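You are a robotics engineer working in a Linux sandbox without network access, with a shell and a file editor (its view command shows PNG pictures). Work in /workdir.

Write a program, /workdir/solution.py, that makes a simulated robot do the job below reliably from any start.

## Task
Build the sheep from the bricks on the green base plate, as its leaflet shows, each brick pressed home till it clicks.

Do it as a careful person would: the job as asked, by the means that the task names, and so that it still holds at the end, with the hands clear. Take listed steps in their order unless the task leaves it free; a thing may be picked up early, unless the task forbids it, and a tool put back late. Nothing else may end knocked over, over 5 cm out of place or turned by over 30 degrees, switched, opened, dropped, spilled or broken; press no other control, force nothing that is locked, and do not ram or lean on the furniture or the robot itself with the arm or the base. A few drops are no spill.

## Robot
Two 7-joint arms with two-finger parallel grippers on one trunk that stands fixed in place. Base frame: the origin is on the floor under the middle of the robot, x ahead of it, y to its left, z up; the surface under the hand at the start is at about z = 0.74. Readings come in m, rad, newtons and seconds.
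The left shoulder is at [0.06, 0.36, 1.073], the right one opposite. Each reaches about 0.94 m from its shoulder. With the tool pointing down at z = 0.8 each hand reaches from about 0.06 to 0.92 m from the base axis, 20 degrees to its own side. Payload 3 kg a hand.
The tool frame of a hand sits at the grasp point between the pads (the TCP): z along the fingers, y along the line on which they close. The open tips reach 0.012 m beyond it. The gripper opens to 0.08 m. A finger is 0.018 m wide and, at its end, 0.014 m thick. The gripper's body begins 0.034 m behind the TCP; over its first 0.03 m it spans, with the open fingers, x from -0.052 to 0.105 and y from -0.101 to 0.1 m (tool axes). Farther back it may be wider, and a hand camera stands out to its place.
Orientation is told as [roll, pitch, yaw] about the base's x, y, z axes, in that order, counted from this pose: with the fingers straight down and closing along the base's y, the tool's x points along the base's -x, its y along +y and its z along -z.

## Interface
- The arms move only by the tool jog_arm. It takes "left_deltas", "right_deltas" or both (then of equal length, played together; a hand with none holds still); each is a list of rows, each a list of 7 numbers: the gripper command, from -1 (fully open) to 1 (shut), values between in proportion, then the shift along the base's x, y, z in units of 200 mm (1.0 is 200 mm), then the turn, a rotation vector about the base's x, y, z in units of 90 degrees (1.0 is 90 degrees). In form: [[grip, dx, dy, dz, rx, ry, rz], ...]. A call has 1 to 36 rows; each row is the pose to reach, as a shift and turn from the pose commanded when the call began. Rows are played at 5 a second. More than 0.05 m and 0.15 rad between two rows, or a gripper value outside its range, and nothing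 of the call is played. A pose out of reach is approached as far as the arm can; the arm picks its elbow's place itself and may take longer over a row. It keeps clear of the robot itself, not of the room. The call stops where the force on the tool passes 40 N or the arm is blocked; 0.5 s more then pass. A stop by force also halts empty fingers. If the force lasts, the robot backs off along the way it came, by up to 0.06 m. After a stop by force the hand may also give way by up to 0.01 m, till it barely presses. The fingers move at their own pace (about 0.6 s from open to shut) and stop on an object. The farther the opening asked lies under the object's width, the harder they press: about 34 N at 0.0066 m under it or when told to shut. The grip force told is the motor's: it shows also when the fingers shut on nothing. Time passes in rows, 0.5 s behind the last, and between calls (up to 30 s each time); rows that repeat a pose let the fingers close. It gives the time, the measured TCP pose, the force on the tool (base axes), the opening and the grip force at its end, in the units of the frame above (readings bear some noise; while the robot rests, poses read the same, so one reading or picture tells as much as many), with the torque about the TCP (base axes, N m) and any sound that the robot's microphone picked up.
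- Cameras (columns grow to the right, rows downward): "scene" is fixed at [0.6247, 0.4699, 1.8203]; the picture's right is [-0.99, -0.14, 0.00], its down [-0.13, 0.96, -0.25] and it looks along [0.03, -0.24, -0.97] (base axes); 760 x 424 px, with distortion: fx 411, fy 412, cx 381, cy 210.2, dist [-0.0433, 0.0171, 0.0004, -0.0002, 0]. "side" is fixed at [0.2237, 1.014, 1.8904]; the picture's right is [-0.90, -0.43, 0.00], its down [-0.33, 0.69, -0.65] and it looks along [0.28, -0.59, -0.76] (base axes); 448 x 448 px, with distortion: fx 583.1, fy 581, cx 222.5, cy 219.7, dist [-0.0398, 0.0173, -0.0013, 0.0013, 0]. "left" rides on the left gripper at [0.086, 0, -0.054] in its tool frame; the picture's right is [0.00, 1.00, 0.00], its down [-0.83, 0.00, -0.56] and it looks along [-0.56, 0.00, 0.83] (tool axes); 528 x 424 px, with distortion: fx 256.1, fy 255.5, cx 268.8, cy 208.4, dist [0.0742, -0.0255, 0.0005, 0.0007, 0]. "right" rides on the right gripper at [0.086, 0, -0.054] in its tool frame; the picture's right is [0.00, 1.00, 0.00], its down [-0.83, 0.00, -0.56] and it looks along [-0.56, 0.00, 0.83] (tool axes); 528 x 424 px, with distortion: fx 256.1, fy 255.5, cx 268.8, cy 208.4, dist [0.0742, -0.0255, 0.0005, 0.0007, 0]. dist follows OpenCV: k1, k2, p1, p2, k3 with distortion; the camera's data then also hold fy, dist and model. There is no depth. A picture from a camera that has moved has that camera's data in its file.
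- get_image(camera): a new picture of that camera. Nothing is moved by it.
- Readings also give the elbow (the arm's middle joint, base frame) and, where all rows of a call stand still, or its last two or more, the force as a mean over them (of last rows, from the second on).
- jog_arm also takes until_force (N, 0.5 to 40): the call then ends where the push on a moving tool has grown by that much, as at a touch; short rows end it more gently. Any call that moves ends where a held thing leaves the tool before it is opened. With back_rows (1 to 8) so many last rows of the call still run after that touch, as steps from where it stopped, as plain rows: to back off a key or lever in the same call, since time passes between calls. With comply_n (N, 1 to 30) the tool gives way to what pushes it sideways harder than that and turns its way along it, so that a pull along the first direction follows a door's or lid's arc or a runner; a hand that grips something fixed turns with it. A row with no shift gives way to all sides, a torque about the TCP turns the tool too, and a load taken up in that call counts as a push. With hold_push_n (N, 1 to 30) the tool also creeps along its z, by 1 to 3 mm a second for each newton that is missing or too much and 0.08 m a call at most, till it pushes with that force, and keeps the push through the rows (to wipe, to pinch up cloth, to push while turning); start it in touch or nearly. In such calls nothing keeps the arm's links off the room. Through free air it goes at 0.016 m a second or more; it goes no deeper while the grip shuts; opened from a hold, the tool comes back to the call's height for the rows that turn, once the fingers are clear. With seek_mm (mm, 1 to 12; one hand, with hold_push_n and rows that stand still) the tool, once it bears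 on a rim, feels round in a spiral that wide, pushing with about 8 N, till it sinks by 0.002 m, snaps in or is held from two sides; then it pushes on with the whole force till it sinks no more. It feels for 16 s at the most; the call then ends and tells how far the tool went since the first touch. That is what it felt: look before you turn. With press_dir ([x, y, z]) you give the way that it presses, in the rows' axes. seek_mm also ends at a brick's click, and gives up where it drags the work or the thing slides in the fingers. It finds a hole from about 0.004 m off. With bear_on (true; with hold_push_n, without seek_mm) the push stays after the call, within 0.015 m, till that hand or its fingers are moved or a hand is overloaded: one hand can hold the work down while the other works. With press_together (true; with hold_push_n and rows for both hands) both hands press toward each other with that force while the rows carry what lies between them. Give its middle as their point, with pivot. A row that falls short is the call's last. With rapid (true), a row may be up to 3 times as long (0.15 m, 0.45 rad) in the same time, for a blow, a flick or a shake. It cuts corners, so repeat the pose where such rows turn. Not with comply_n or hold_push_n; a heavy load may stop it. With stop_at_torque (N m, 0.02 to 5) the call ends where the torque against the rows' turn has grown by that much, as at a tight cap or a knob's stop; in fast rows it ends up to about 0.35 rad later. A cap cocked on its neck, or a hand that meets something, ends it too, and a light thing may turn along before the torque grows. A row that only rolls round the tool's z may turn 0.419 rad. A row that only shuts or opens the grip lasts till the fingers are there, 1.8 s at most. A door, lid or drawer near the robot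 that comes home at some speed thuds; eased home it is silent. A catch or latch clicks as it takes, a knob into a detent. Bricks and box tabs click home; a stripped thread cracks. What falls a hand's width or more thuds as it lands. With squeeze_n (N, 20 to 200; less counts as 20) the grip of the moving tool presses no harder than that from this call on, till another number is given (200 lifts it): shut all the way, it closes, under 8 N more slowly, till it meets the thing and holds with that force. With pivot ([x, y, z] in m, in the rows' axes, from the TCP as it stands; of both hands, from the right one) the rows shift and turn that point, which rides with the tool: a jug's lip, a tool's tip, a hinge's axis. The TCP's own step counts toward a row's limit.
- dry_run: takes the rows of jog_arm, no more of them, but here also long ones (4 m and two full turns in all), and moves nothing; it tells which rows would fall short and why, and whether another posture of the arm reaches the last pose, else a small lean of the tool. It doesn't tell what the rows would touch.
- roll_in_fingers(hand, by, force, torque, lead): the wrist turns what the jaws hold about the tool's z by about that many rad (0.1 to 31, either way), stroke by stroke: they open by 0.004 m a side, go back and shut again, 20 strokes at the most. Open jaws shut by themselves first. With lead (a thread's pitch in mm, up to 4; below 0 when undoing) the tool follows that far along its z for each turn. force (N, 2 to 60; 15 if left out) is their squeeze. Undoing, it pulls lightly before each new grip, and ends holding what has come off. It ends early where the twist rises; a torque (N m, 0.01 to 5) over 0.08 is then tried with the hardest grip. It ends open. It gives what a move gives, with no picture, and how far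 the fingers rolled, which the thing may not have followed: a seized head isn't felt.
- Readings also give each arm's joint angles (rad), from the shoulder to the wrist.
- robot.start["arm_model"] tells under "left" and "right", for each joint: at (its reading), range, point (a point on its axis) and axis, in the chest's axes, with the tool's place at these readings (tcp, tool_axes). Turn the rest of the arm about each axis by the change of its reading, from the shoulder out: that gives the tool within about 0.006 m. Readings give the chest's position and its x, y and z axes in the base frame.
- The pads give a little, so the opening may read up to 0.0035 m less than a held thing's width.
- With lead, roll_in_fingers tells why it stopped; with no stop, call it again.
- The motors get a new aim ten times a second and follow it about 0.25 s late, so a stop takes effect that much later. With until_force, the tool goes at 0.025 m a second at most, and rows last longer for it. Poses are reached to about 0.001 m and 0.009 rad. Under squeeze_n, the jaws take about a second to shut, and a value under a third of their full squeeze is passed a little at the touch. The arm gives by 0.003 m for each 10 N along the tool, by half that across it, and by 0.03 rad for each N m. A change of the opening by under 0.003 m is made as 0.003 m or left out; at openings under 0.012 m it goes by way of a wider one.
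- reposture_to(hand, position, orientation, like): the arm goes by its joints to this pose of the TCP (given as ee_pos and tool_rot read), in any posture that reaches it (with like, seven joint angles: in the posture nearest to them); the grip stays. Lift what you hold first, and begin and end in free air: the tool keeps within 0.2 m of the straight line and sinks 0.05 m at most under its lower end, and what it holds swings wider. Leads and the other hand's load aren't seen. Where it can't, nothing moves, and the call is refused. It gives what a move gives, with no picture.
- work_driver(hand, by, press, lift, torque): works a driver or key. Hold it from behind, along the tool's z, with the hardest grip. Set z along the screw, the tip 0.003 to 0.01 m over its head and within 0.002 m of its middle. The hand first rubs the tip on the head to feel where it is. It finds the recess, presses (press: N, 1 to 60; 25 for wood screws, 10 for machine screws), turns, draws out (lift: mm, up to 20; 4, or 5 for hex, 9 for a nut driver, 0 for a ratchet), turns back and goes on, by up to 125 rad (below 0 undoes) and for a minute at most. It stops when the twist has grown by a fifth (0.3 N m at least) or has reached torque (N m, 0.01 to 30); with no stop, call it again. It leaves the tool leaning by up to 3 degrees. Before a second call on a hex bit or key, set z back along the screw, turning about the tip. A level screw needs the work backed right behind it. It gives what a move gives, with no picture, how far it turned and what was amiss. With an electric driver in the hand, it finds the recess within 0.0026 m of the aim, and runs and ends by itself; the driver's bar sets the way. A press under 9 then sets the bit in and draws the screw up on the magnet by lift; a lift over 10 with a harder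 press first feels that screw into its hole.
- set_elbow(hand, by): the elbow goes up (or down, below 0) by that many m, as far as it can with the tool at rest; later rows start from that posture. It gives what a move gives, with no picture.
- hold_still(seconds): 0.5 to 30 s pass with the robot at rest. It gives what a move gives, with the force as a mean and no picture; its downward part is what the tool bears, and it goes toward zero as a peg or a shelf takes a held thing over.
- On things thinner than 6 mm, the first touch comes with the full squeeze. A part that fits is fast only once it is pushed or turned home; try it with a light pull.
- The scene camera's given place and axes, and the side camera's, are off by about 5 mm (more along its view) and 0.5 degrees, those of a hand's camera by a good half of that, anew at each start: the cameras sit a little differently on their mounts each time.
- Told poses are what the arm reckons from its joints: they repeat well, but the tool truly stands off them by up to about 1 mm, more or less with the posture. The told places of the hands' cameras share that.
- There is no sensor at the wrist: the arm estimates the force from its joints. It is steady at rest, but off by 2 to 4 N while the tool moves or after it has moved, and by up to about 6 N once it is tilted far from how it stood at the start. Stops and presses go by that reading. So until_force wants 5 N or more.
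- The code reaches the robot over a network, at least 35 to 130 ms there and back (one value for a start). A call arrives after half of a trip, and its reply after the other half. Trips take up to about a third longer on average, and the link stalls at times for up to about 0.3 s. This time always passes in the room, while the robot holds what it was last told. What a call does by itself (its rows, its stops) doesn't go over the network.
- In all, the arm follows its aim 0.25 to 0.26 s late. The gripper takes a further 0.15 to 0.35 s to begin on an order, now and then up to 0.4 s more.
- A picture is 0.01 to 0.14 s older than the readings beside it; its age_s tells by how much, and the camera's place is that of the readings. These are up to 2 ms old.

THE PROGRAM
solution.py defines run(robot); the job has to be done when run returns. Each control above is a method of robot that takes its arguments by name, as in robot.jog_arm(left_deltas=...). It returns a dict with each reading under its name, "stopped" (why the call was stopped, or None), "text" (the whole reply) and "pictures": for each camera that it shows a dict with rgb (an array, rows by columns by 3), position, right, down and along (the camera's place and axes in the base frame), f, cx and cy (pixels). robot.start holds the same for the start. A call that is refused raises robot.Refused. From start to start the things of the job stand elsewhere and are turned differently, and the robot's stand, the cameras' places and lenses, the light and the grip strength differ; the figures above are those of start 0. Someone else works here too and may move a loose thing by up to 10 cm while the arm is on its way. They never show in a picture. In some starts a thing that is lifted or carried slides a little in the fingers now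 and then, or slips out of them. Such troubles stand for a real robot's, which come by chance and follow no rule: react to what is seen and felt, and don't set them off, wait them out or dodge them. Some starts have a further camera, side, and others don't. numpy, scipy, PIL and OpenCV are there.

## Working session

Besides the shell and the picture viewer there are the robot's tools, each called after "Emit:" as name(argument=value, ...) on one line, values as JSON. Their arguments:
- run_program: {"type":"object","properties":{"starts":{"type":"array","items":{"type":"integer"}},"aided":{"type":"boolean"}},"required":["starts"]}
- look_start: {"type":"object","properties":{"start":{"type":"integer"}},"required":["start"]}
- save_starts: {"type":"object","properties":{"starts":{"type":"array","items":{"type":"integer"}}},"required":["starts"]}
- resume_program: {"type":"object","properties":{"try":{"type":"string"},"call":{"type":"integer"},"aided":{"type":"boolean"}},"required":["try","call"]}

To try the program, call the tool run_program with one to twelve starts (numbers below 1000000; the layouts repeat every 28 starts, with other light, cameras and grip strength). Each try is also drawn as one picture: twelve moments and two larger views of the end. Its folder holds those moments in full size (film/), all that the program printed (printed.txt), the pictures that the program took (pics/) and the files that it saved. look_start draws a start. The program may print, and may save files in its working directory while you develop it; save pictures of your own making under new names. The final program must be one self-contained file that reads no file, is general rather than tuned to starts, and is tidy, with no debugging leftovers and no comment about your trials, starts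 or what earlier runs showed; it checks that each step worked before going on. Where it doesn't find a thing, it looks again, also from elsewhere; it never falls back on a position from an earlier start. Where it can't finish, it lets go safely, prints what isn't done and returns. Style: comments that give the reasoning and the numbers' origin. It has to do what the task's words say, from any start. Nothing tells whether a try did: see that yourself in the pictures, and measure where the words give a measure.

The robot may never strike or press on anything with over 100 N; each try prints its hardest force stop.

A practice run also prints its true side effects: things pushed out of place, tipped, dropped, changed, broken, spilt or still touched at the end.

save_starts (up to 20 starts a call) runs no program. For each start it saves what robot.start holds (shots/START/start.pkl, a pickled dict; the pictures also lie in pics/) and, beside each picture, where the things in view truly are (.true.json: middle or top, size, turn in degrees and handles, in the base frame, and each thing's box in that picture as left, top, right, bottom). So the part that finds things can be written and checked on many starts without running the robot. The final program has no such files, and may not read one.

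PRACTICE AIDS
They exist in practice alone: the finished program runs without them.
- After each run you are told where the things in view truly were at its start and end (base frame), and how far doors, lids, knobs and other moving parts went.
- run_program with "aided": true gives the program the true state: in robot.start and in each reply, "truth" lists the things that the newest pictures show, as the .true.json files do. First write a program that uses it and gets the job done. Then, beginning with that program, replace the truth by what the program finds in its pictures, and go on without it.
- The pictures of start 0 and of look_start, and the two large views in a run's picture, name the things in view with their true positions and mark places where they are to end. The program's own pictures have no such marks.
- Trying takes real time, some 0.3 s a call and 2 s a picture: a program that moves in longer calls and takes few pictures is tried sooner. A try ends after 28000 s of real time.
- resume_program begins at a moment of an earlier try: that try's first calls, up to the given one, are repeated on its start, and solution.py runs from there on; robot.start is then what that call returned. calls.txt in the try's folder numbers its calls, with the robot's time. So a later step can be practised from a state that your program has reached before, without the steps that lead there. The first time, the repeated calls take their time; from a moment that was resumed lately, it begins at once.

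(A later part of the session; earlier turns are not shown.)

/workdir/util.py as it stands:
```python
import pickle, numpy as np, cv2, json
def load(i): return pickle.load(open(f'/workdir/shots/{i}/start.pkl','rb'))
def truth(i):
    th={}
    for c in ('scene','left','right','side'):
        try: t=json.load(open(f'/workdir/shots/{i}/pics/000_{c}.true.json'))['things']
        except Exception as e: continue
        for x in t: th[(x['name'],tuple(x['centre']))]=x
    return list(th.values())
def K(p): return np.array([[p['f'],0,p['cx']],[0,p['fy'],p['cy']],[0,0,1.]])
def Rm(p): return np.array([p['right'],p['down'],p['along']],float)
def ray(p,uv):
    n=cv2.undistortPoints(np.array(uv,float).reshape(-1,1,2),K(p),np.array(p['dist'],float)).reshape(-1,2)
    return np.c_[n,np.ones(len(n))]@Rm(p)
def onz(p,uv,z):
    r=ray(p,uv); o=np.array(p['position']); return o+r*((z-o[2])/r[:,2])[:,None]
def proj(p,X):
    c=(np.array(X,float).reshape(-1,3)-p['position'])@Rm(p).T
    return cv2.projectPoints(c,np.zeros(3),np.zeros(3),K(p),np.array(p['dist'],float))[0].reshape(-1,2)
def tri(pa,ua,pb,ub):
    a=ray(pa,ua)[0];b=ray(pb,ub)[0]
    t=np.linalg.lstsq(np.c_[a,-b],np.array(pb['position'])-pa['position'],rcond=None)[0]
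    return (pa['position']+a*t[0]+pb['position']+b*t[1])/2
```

Emit:
run_program(starts=[15], aided=true)

```text
start 15: the program ran to its end; ended at 484 s after 267 calls; force stops 1, the hardest at 40 N; side effects: none; picture: runs/007_start15/film.png
truly, at the start (base frame, m): green base plate middle [0.582, 0.243, 0.745], turned 90.0 degrees; black two-by-two brick middle [0.576, 0.474, 0.752], turned 158.0 degrees; black two-by-two brick middle [0.501, 0.276, 0.752], turned -159.0 degrees; white two-by-six building plate middle [0.714, 0.379, 0.745], turned 102.0 degrees; white two-by-four brick middle [0.499, 0.442, 0.752], turned -119.0 degrees; white two-by-four brick middle [0.497, 0.528, 0.752], turned 164.0 degrees; white two-by-four brick middle [0.613, 0.088, 0.752], turned -163.0 degrees; white two-by-two sloped brick middle [0.479, 0.346, 0.752], turned -60.0 degrees; white two-by-two brick middle [0.502, -0.082, 0.752], turned 100.0 degrees; white two-by-four building plate middle [0.653, 0.628, 0.745], turned 45.0 degrees; red two-by-two building plate middle [0.661, 0.008, 0.745], turned 17.0 degrees; black two-by-three brick middle [0.749, 0.189, 0.752], turned 6.0 degrees; black one-by-four building plate middle [0.658, 0.496, 0.745], turned -68.0 degrees; black two-by-two sloped brick middle [0.53, 0.109, 0.752], turned -169.0 degrees; white one-by-two brick middle [0.69, 0.202, 0.752], turned 137.0 degrees; yellow round brick middle [0.451, 0.201, 0.752], turned -50.0 degrees
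truly, at the end (base frame, m): green base plate middle [0.579, 0.26, 0.745], turned 92.0 degrees; black two-by-two brick middle [0.58, 0.228, 0.758], turned -178.0 degrees; black two-by-two brick middle [0.578, 0.292, 0.758], turned -88.0 degrees; white two-by-six building plate middle [0.579, 0.26, 0.772], turned 92.0 degrees; white two-by-four brick middle [0.58, 0.228, 0.786], turned -88.0 degrees; white two-by-four brick middle [0.578, 0.293, 0.784], turned -88.0 degrees; white two-by-four brick middle [0.579, 0.259, 0.808], turned -88.0 degrees; white two-by-two sloped brick middle [0.594, 0.119, 0.746], turned -73.0 degrees; white two-by-two brick middle [0.578, 0.309, 0.803], turned -178.0 degrees; white two-by-four building plate middle [0.579, 0.259, 0.823], turned 92.0 degrees; red two-by-two building plate middle [0.578, 0.309, 0.816], turned 92.0 degrees; black two-by-three brick middle [0.577, 0.317, 0.828], turned 92.0 degrees; black one-by-four building plate middle [0.578, 0.302, 0.841], turned 2.0 degrees; black two-by-two sloped brick middle [0.577, 0.326, 0.85], turned -88.0 degrees; white one-by-two brick middle [0.577, 0.277, 0.836], turned -178.0 degrees; yellow round brick middle [0.451, 0.201, 0.752], turned -50.0 degrees
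7 {'stops so far': '1, the hardest at 40 N'}
above 390.3 None [0.5757, 0.2988, 0.8558] [0.002, 0.002, 1.618] F [0.6, -0.2, 1.0] T [0.11, -0.01, 0.0] o 0.0631 27.7 {'stops so far': '1, the hardest at 40 N'}
seek dz 0.0003 408.1 None [0.5758, 0.2955, 0.849] [-0.007, 0.002, 1.607] F [2.0, 1.0, 10.0] T [0.17, -0.04, 0.01] o 0.0631 27.7 {'the left tool went since the first touch': [0.0002, -0.0032, 0.0], 'heard': 'click', 'stops so far': '1, the hardest at 40 N'}
open 410.0 None [0.5758, 0.2955, 0.8491] [-0.007, 0.004, 1.607] F [-0.6, -0.8, 1.6] T [0.27, -0.15, -0.04] o 0.08 0.1 {'stops so far': '1, the hardest at 40 N'}
[('green base plate', [0.578, 0.256, 0.745], 92.0, 0, [0.74, 0.751]), ('black one-by-four building plate', [0.576, 0.297, 0.841], 2.0, 0, [0.836, 0.847])]
grip black two-by-two sloped brick 421.0 None [0.5299, 0.1088, 0.7593] [0.0, 0.002, 0.19] F [-0.1, 0.0, 1.4] T [0.05, -0.13, -0.06] o 0.031 27.1 {'stops so far': '1, the hardest at 40 N'}
above 428.2 None [0.5752, 0.3198, 0.8623] [-0.002, -0.001, 1.606] F [0.1, 0.5, 1.1] T [-0.06, -0.02, 0.1] o 0.0308 27.7 {'stops so far': '1, the hardest at 40 N'}
seek dz 0.0018 445.4 None [0.5762, 0.324, 0.8568] [0.028, 0.016, 1.618] F [-2.2, -1.7, 8.5] T [0.03, -0.06, -0.04] o 0.0308 27.7 {'the left tool went since the first touch': [0.0006, 0.0041, -0.0046], 'stops so far': '1, the hardest at 40 N'}
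open 447.1 None [0.5761, 0.3242, 0.8569] [0.028, 0.014, 1.618] F [0.0, -0.2, 1.1] T [0.06, -0.08, -0.02] o 0.0478 0.0 {'stops so far': '1, the hardest at 40 N'}
[('green base plate', [0.578, 0.258, 0.745], 93.0, 0, [0.74, 0.751]), ('black two-by-two sloped brick', [0.576, 0.324, 0.85], -87.0, 2, [0.837, 0.862])]
grip white one-by-two brick 456.3 None [0.6899, 0.2017, 0.7594] [-0.007, -0.003, 0.824] F [1.0, -0.3, 0.9] T [0.2, 0.14, -0.06] o 0.0308 28.8 {'stops so far': '1, the hardest at 40 N'}
above 462.5 None [0.5757, 0.2975, 0.8688] [0.0, 0.0, 1.621] F [0.0, -1.0, 1.4] T [0.26, 0.0, 0.1] o 0.0308 28.7 {'stops so far': '1, the hardest at 40 N'}
seek dz 0.0051 479.7 None [0.5731, 0.2963, 0.8665] [-0.005, 0.003, 1.625] F [0.8, -3.4, 8.3] T [0.12, 0.05, -0.02] o 0.0308 28.2 {'the left tool went since the first touch': [-0.0029, -0.0006, 0.0001], 'stops so far': '1, the hardest at 40 N'}
open 481.7 None [0.5733, 0.2963, 0.8665] [-0.005, 0.002, 1.625] F [0.8, -1.0, 0.6] T [0.1, 0.14, -0.07] o 0.0478 0.0 {'stops so far': '1, the hardest at 40 N'}
[('green base plate', [0.579, 0.26, 0.745], 92.0, 0, [0.74, 0.751])]
```

```bash
cd /workdir; cut -c1-600 runs/007_start15/printed.txt | grep -v "^open\|^above"
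```

```text
grip black two-by-two brick 10.8 None [0.5762, 0.474, 0.7593] [0.004, -0.005, 1.185] F [1.0, -0.4, -0.4] T [-0.02, 0.05, -0.04] o 0.031 28.2 {}
seek dz 0.0032 35.4 stopped in row 10 (left hand): it sank and bears again, or is held from two sides; the commanded pose is now the measured one [0.5821, 0.2119, 0.7686] [0.002, 0.0, 1.562] F [-0.8, -0.1, 0.4] T [0.01, -0.09, 0.0] o 0.0308 28.3 {'the left tool went since the first touch': [-0.001, 0.0015, -0.0031], 'heard': 'click', 'stopped in row 10 (left hand)': 'it sank and bears again, or is held from two sides; the commanded pose is now the measured one'}
[('green base plate', [0.582, 0.244, 0.745], 90.0, 0, [0.74, 0.751]), ('black two-by-two brick', [0.582, 0.212, 0.758], 180.0, 0, [0.746, 0.77])]
grip black two-by-two brick 47.7 None [0.5009, 0.2759, 0.7589] [0.0, -0.003, 0.363] F [-0.2, -0.4, -0.1] T [0.12, 0.04, -0.13] o 0.031 28.1 {}
seek dz -0.0002 73.5 stopped in row 10 (left hand): it sank and bears again, or is held from two sides; the commanded pose is now the measured one [0.5842, 0.2768, 0.7652] [0.003, -0.004, 1.573] F [-1.3, -1.5, 4.0] T [0.38, 0.01, -0.05] o 0.031 27.6 {'the left tool went since the first touch': [0.0023, 0.0007, -0.0042], 'heard': 'click', 'stopped in row 10 (left hand)': 'it sank and bears again, or is held from two sides; the commanded pose is now the measured one'}
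[('green base plate', [0.584, 0.245, 0.745], 90.0, 0, [0.74, 0.751]), ('black two-by-two brick', [0.584, 0.277, 0.758], -90.0, 0, [0.746, 0.77])]
grip white two-by-six building plate 85.1 None [0.7141, 0.3791, 0.7525] [-0.004, 0.003, 1.777] F [0.4, -0.8, -0.4] T [0.2, -0.05, 0.12] o 0.031 28.2 {}
seek dz 0.0044 108.6 None [0.5822, 0.2448, 0.7827] [-0.005, 0.003, 1.579] F [0.8, -2.9, 6.6] T [0.45, -0.01, -0.06] o 0.0308 27.4 {'the left tool went since the first touch': [-0.0027, -0.0001, -0.0005]}
[('green base plate', [0.582, 0.245, 0.745], 91.0, 0, [0.74, 0.751]), ('white two-by-six building plate', [0.582, 0.245, 0.774], 91.0, 0, [0.768, 0.779])]
grip white two-by-four brick 119.7 None [0.499, 0.4417, 0.7597] [-0.001, 0.0, 1.065] F [1.3, -0.7, -0.1] T [0.19, 0.14, 0.03] o 0.0308 28.1 {}
seek dz 0.0057 143.4 None [0.5804, 0.2124, 0.7967] [-0.004, 0.004, 1.583] F [1.0, -2.6, 8.2] T [0.33, 0.04, 0.09] o 0.0308 27.9 {'the left tool went since the first touch': [-0.0024, -0.0008, -0.001]}
[('green base plate', [0.58, 0.245, 0.745], 91.0, 0, [0.74, 0.751]), ('white two-by-four brick', [0.58, 0.213, 0.789], -89.0, 0, [0.777, 0.801])]
grip white two-by-four brick 157.2 None [0.4969, 0.5277, 0.7585] [0.0, 0.002, -0.279] F [-0.2, 0.1, 0.1] T [0.05, 0.06, 0.06] o 0.031 27.7 {}
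seek dz -0.0002 169.6 stopped in row 10 (left hand): it sank and bears again, or is held from two sides; the commanded pose is now the measured one [0.5807, 0.2774, 0.7908] [0.0, 0.026, 1.59] F [1.4, -0.4, -0.1] T [0.25, 0.1, -0.08] o 0.031 27.8 {'the left tool went since the first touch': [0.0011, 0.0008, -0.0064], 'heard': 'click', 'stopped in row 10 (left hand)': 'it sank and bears again, or is held from two sides; the commanded pose is now the measured one'}
[('green base plate', [0.581, 0.245, 0.745], 91.0, 0, [0.74, 0.751]), ('white two-by-four brick', [0.581, 0.278, 0.784], -89.0, 2, [0.771, 0.797])]
grip white two-by-two sloped brick 184.0 None [0.4799, 0.346, 0.7593] [0.001, 0.003, -1.045] F [-0.6, -0.2, 1.7] T [0.13, 0.06, -0.05] o 0.031 27.4 {}
seek dz 0.0068 210.3 None [0.5825, 0.1998, 0.817] [0.0, -0.005, 1.606] F [-1.5, 0.1, 8.6] T [0.21, 0.14, -0.01] o 0.0308 27.6 {'the left tool went since the first touch': [0.0005, 0.0029, -0.0029]}
[('green base plate', [0.583, 0.257, 0.745], 91.0, 0, [0.74, 0.751])]
grip white two-by-four brick 222.7 None [0.6159, 0.0847, 0.7673] [-0.002, -0.011, 0.328] F [-0.9, -1.2, 17.5] T [0.25, 0.11, 0.01] o 0.0305 28.1 {}
seek dz 0.0131 246.9 None [0.5808, 0.2575, 0.8233] [-0.006, -0.002, 1.593] F [1.1, -2.2, 8.7] T [0.25, 0.16, -0.01] o 0.0305 28.8 {'the left tool went since the first touch': [-0.003, 0.0006, -0.0001]}
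[('green base plate', [0.581, 0.257, 0.745], 91.0, 0, [0.74, 0.751]), ('white two-by-four brick', [0.581, 0.256, 0.808], -89.0, 0, [0.796, 0.82])]
grip white two-by-two brick 259.4 None [0.5019, -0.0817, 0.7595] [-0.002, 0.003, 0.175] F [0.5, 0.4, 1.3] T [0.1, 0.13, -0.05] o 0.031 28.5 {}
seek dz 0.0005 282.3 stopped in row 10 (left hand): it sank and bears again, or is held from two sides; the commanded pose is now the measured one [0.5811, 0.3055, 0.8107] [0.002, 0.017, 1.601] F [1.0, -0.2, 1.3] T [0.1, 0.04, -0.04] o 0.031 28.0 {'the left tool went since the first touch': [0.0009, 0.0009, -0.0029], 'heard': 'click', 'stopped in row 10 (left hand)': 'it sank and bears again, or is held from two sides; the commanded pose is now the measured one'}
[('green base plate', [0.581, 0.258, 0.745], 91.0, 0, [0.74, 0.751]), ('white two-by-two brick', [0.581, 0.306, 0.803], -179.0, 1, [0.791, 0.815])]
grip white two-by-four building plate 294.2 None [0.6531, 0.6281, 0.7525] [0.002, -0.004, 0.787] F [-1.0, -0.5, -0.1] T [0.14, -0.16, -0.05] o 0.0308 28.1 {}
seek dz 0.0071 318.5 None [0.5816, 0.2545, 0.8302] [-0.002, 0.002, 1.614] F [2.6, 0.5, 6.4] T [0.21, 0.28, 0.14] o 0.0308 28.3 {'the left tool went since the first touch': [-0.0002, -0.0032, -0.0007]}
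[('green base plate', [0.581, 0.256, 0.745], 93.0, 0, [0.74, 0.751]), ('white two-by-four building plate', [0.581, 0.254, 0.823], 93.0, 0, [0.818, 0.829])]
grip red two-by-two building plate 331.1 None [0.6611, 0.0079, 0.7533] [-0.002, 0.002, 0.292] F [0.2, -0.4, 0.8] T [0.25, -0.03, -0.03] o 0.0308 27.7 {}
seek dz 0.0003 346.3 stopped in row 10 (left hand): it sank and bears again, or is held from two sides; the commanded pose is now the measured one [0.5787, 0.3063, 0.8234] [0.002, 0.012, 1.622] F [0.4, -2.3, 1.7] T [0.46, -0.02, 0.07] o 0.0308 28.3 {'the left tool went since the first touch': [-0.0007, 0.0027, -0.0028], 'heard': 'click', 'stopped in row 10 (left hand)': 'it sank and bears again, or is held from two sides; the commanded pose is now the measured one'}
[('green base plate', [0.581, 0.258, 0.745], 93.0, 0, [0.74, 0.751]), ('red two-by-two building plate', [0.579, 0.306, 0.816], 93.0, 1, [0.81, 0.821])]
grip black two-by-three brick 359.0 None [0.7489, 0.1887, 0.7593] [0.003, -0.004, 0.1] F [-0.4, -1.1, 0.3] T [0.25, -0.1, -0.01] o 0.0308 28.4 {}
seek dz 0.0001 371.6 stopped in row 10 (left hand): it sank and bears again, or is held from two sides; the commanded pose is now the measured one [0.5766, 0.3158, 0.8359] [0.007, 0.016, 1.62] F [-0.5, -0.8, 2.1] T [0.09, 0.03, 0.01] o 0.0308 28.0 {'the left tool went since the first touch': [-0.0019, 0.0025, -0.0043], 'heard': 'click', 'stopped in row 10 (left hand)': 'it sank and bears again, or is held from two sides; the commanded pose is now the measured one'}
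[('green base plate', [0.578, 0.259, 0.745], 93.0, 0, [0.74, 0.751]), ('black two-by-three brick', [0.575, 0.316, 0.828], 93.0, 1, [0.816, 0.84])]
grip black one-by-four building plate 383.2 None [0.6573, 0.4969, 0.7526] [0.003, 0.0, 0.389] F [1.2, -0.6, 1.2] T [0.18, 0.16, 0.05] o 0.0632 27.7 {'stops so far': '1, the hardest at 40 N'}
seek dz 0.0003 408.1 None [0.5758, 0.2955, 0.849] [-0.007, 0.002, 1.607] F [2.0, 1.0, 10.0] T [0.17, -0.04, 0.01] o 0.0631 27.7 {'the left tool went since the first touch': [0.0002, -0.0032, 0.0], 'heard': 'click', 'stops so far': '1, the hardest at 40 N'}
[('green base plate', [0.578, 0.256, 0.745], 92.0, 0, [0.74, 0.751]), ('black one-by-four building plate', [0.576, 0.297, 0.841], 2.0, 0, [0.836, 0.847])]
grip black two-by-two sloped brick 421.0 None [0.5299, 0.1088, 0.7593] [0.0, 0.002, 0.19] F [-0.1, 0.0, 1.4] T [0.05, -0.13, -0.06] o 0.031 27.1 {'stops so far': '1, the hardest at 40 N'}
seek dz 0.0018 445.4 None [0.5762, 0.324, 0.8568] [0.028, 0.016, 1.618] F [-2.2, -1.7, 8.5] T [0.03, -0.06, -0.04] o 0.0308 27.7 {'the left tool went since the first touch': [0.0006, 0.0041, -0.0046], 'stops so far': '1, the hardest at 40 N'}
[('green base plate', [0.578, 0.258, 0.745], 93.0, 0, [0.74, 0.751]), ('black two-by-two sloped brick', [0.576, 0.324, 0.85], -87.0, 2, [0.837, 0.862])]
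grip white one-by-two brick 456.3 None [0.6899, 0.2017, 0.7594] [-0.007, -0.003, 0.824] F [1.0, -0.3, 0.9] T [0.2, 0.14, -0.06] o 0.0308 28.8 {'stops so far': '1, the hardest at 40 N'}
seek dz 0.0051 479.7 None [0.5731, 0.2963, 0.8665] [-0.005, 0.003, 1.625] F [0.8, -3.4, 8.3] T [0.12, 0.05, -0.02] o 0.0308 28.2 {'the left tool went since the first touch': [-0.0029, -0.0006, 0.0001], 'stops so far': '1, the hardest at 40 N'}
[('green base plate', [0.579, 0.26, 0.745], 92.0, 0, [0.74, 0.751])]
```

```bash
cd /workdir
python3 - <<'E'
from util import *
L=pickle.load(open('runs/007_start15/out.pkl','rb'))
d={x['tag']:x for x in L}
def f(t,box=(190,240,350,380)):
    im=d[t]['pic']['rgb'][box[1]:box[3],box[0]:box[2]][::-1,::-1,::-1]
    return cv2.resize((255*(im/255.)**0.65).astype(np.uint8),None,fx=3,fy=3,interpolation=cv2.INTER_CUBIC)
b2=(190,160,350,300)
cv2.imwrite('pics/a.png',np.vstack([np.hstack([f('down black two-by-two brick'),f('held white two-by-two sloped brick'),f('above black two-by-two sloped brick')]),np.hstack([f('hover white two-by-two brick',b2),f('hover black two-by-two sloped brick',b2),f('above black two-by-three brick')])]))
E
```

```text
(no output)
```

View /workdir/pics/a.png

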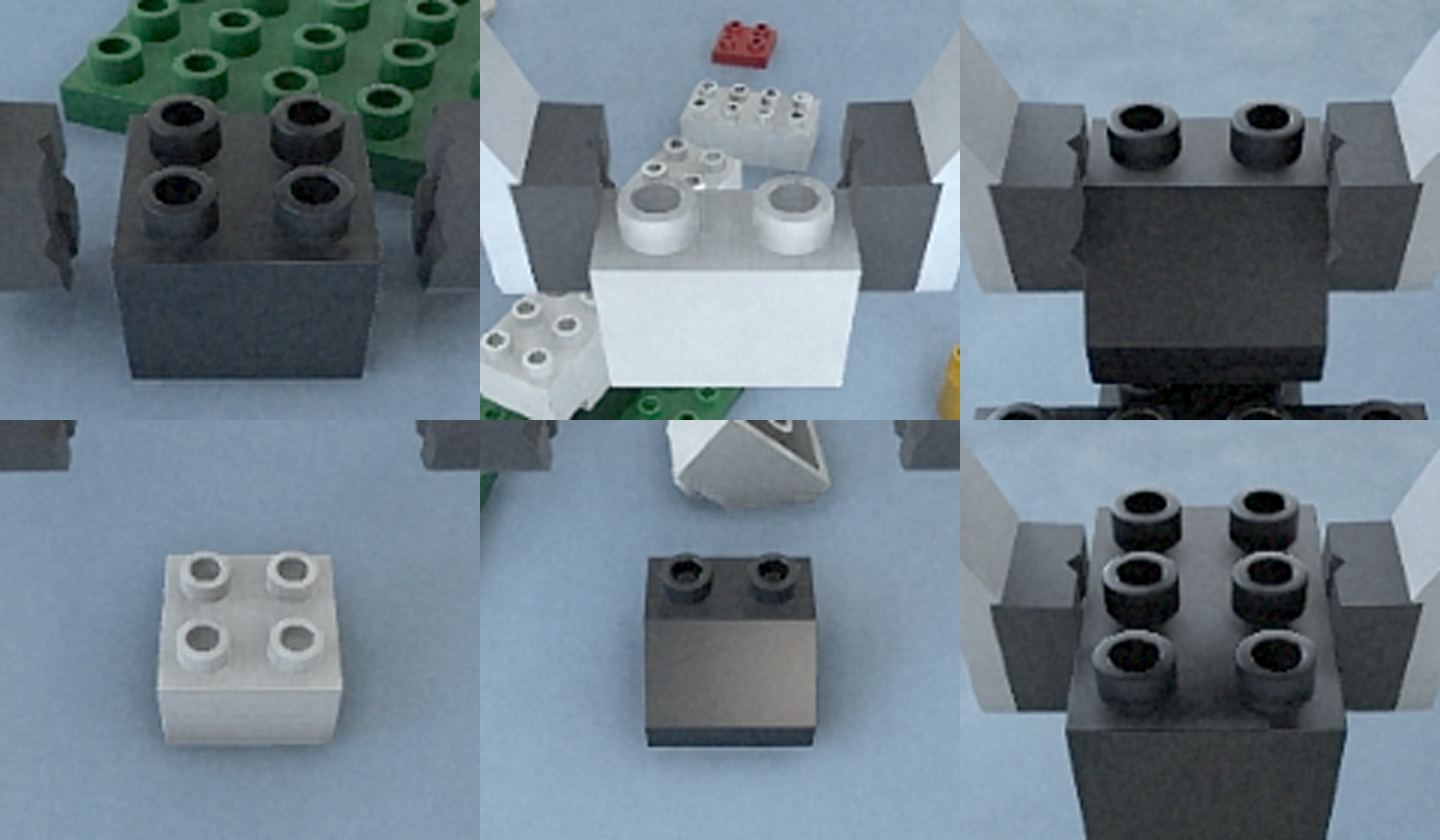

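```bash
cd /workdir; python3 - <<'E'
from util import *
rows=[]
for i in (1,5,11,15,18,20):
    s=load(i); im=s['pictures']['left']['rgb']
    f=np.log(cv2.GaussianBlur(im.astype(np.float32),(0,0),0.8)+6)
    b=f[...,2]-f[...,0]
    rows.append(np.hstack([im[:,:,::-1],cv2.applyColorMap(np.clip((b+0.3)*220,0,255).astype(np.uint8),cv2.COLORMAP_TURBO)])[::-1,::-1])
m=np.vstack([np.hstack(rows[k:k+2]) for k in (0,2,4)])
cv2.imwrite('pics/a.png',cv2.resize(m,None,fx=0.8,fy=0.8,interpolation=cv2.INTER_AREA))
for i in range(32):
    s=load(i); o=[]
    for c in ('left','right'):
        p=s['pictures'][c]; im=p['rgb']; f=np.log(cv2.GaussianBlur(im.astype(np.float32),(0,0),0.8)+6); b=f[...,2]-f[...,0]
        W=[t for t in json.load(open(f'shots/{i}/pics/000_{c}.true.json'))['things'] if 'white' in t['name']]
        d=[]
        for t in W:
            x0,y0,x1,y1=t['box']
            if y1>280 or x0<5 or y0<5 or x1>520: continue
            u,v=(x0+x1)//2,(y0+y1)//2
            ring=np.r_[b[y0-4,x0:x1],b[y1+4,x0:x1]]
            d.append(np.median(ring)-np.median(b[v-3:v+4,u-3:u+4]))
        hp=im[20:200].astype(np.float32)[...,1]; hp=hp-cv2.GaussianBlur(hp,(0,0),2)
        o.append('%s tab %s d %.2f..%.2f noise %.1f dist %s'%(c,np.median(im[:200].reshape(-1,3),axis=0),min(d+[9]),max(d+[0]),1.48*np.median(abs(hp)),p['dist'][0]))
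    if i%2==0 or i==11: print(i,*o)
E
```

```text
Traceback (most recent call last):
  File "<stdin>", line 17, in <module>
KeyError: 'box'
```

View /workdir/pics/a.png

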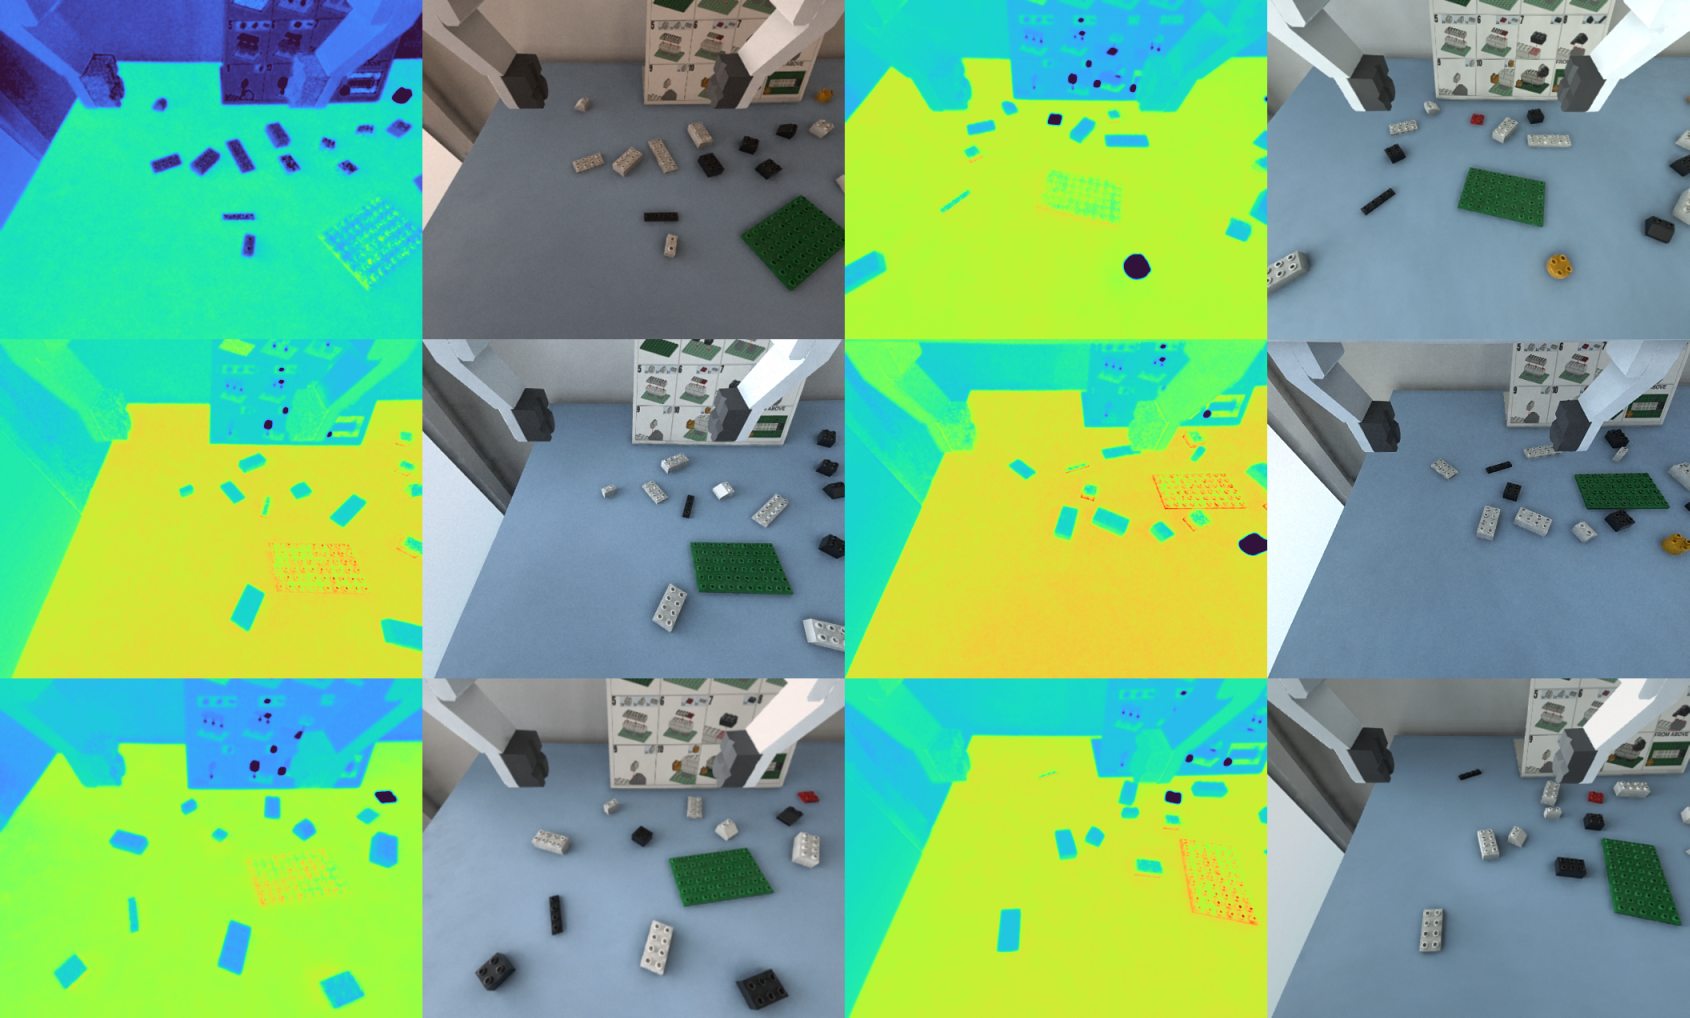

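```bash
cd /workdir; python3 - <<'E'
from util import *
import collections
acc=collections.defaultdict(list)
for i in range(32):
    s=load(i); o=[]
    for c in ('left','right'):
        p=s['pictures'][c]; im=p['rgb']; f=np.log(cv2.GaussianBlur(im.astype(np.float32),(0,0),0.8)+6)
        for t in json.load(open(f'shots/{i}/pics/000_{c}.true.json'))['things']:
            if 'box' not in t: continue
            x0,y0,x1,y1=t['box']
            if y1>270 or x0<8 or y0<8 or x1>520: continue
            u,v=(x0+x1)//2,(y0+y1)//2
            ring=np.median(np.r_[f[y0-6,x0:x1],f[y1+6,x0:x1]],axis=0)
            d=np.median(f[v-2:v+3,u-2:u+3].reshape(-1,3),axis=0)-ring
            acc[t['name'].split()[0]].append([d[2]-d[0],d[1]-(d[0]+d[2])/2,d.mean()])
            acc['table'].append([ring[2]-ring[0],ring[1]-(ring[0]+ring[2])/2,ring.mean()])
        hp=im[20:200].astype(np.float32)[...,1]; hp=hp-cv2.GaussianBlur(hp,(0,0),2)
        acc['noise'].append([1.48*np.median(abs(hp)),p['dist'][0],p['f']])
for k,v in acc.items(): print(k,len(v),np.percentile(v,[0,3,50,97,100],axis=0).T.round(2).tolist())
E
```

```text
black 145 [[-0.39, -0.35, -0.26, -0.16, -0.08], [-0.31, -0.05, -0.02, 0.01, 0.02], [-1.59, -1.54, -1.27, -0.68, -0.05]]
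table 436 [[0.07, 0.22, 0.35, 0.46, 0.49], [-0.01, -0.0, 0.03, 0.06, 0.31], [4.37, 4.58, 4.93, 5.2, 5.38]]
white 206 [[-0.37, -0.36, -0.34, -0.27, -0.16], [-0.03, -0.02, -0.01, 0.01, 0.01], [-0.23, -0.05, 0.12, 0.32, 0.59]]
noise 64 [[0.79, 0.88, 1.58, 2.73, 3.07], [0.07, 0.07, 0.07, 0.07, 0.07], [256.1, 256.1, 256.1, 256.1, 256.1]]
red 24 [[-1.6, -1.6, -1.49, -1.19, -0.76], [-0.63, -0.63, -0.57, -0.45, -0.28], [-0.95, -0.95, -0.88, -0.63, -0.38]]
yellow 34 [[-2.03, -2.02, -1.81, -1.37, -1.18], [0.19, 0.25, 0.38, 0.49, 0.49], [-0.67, -0.62, -0.51, -0.35, -0.22]]
green 27 [[-0.07, -0.06, 0.01, 0.09, 0.1], [0.47, 0.57, 0.67, 0.77, 0.77], [-1.14, -1.13, -1.02, -0.9, -0.88]]
```

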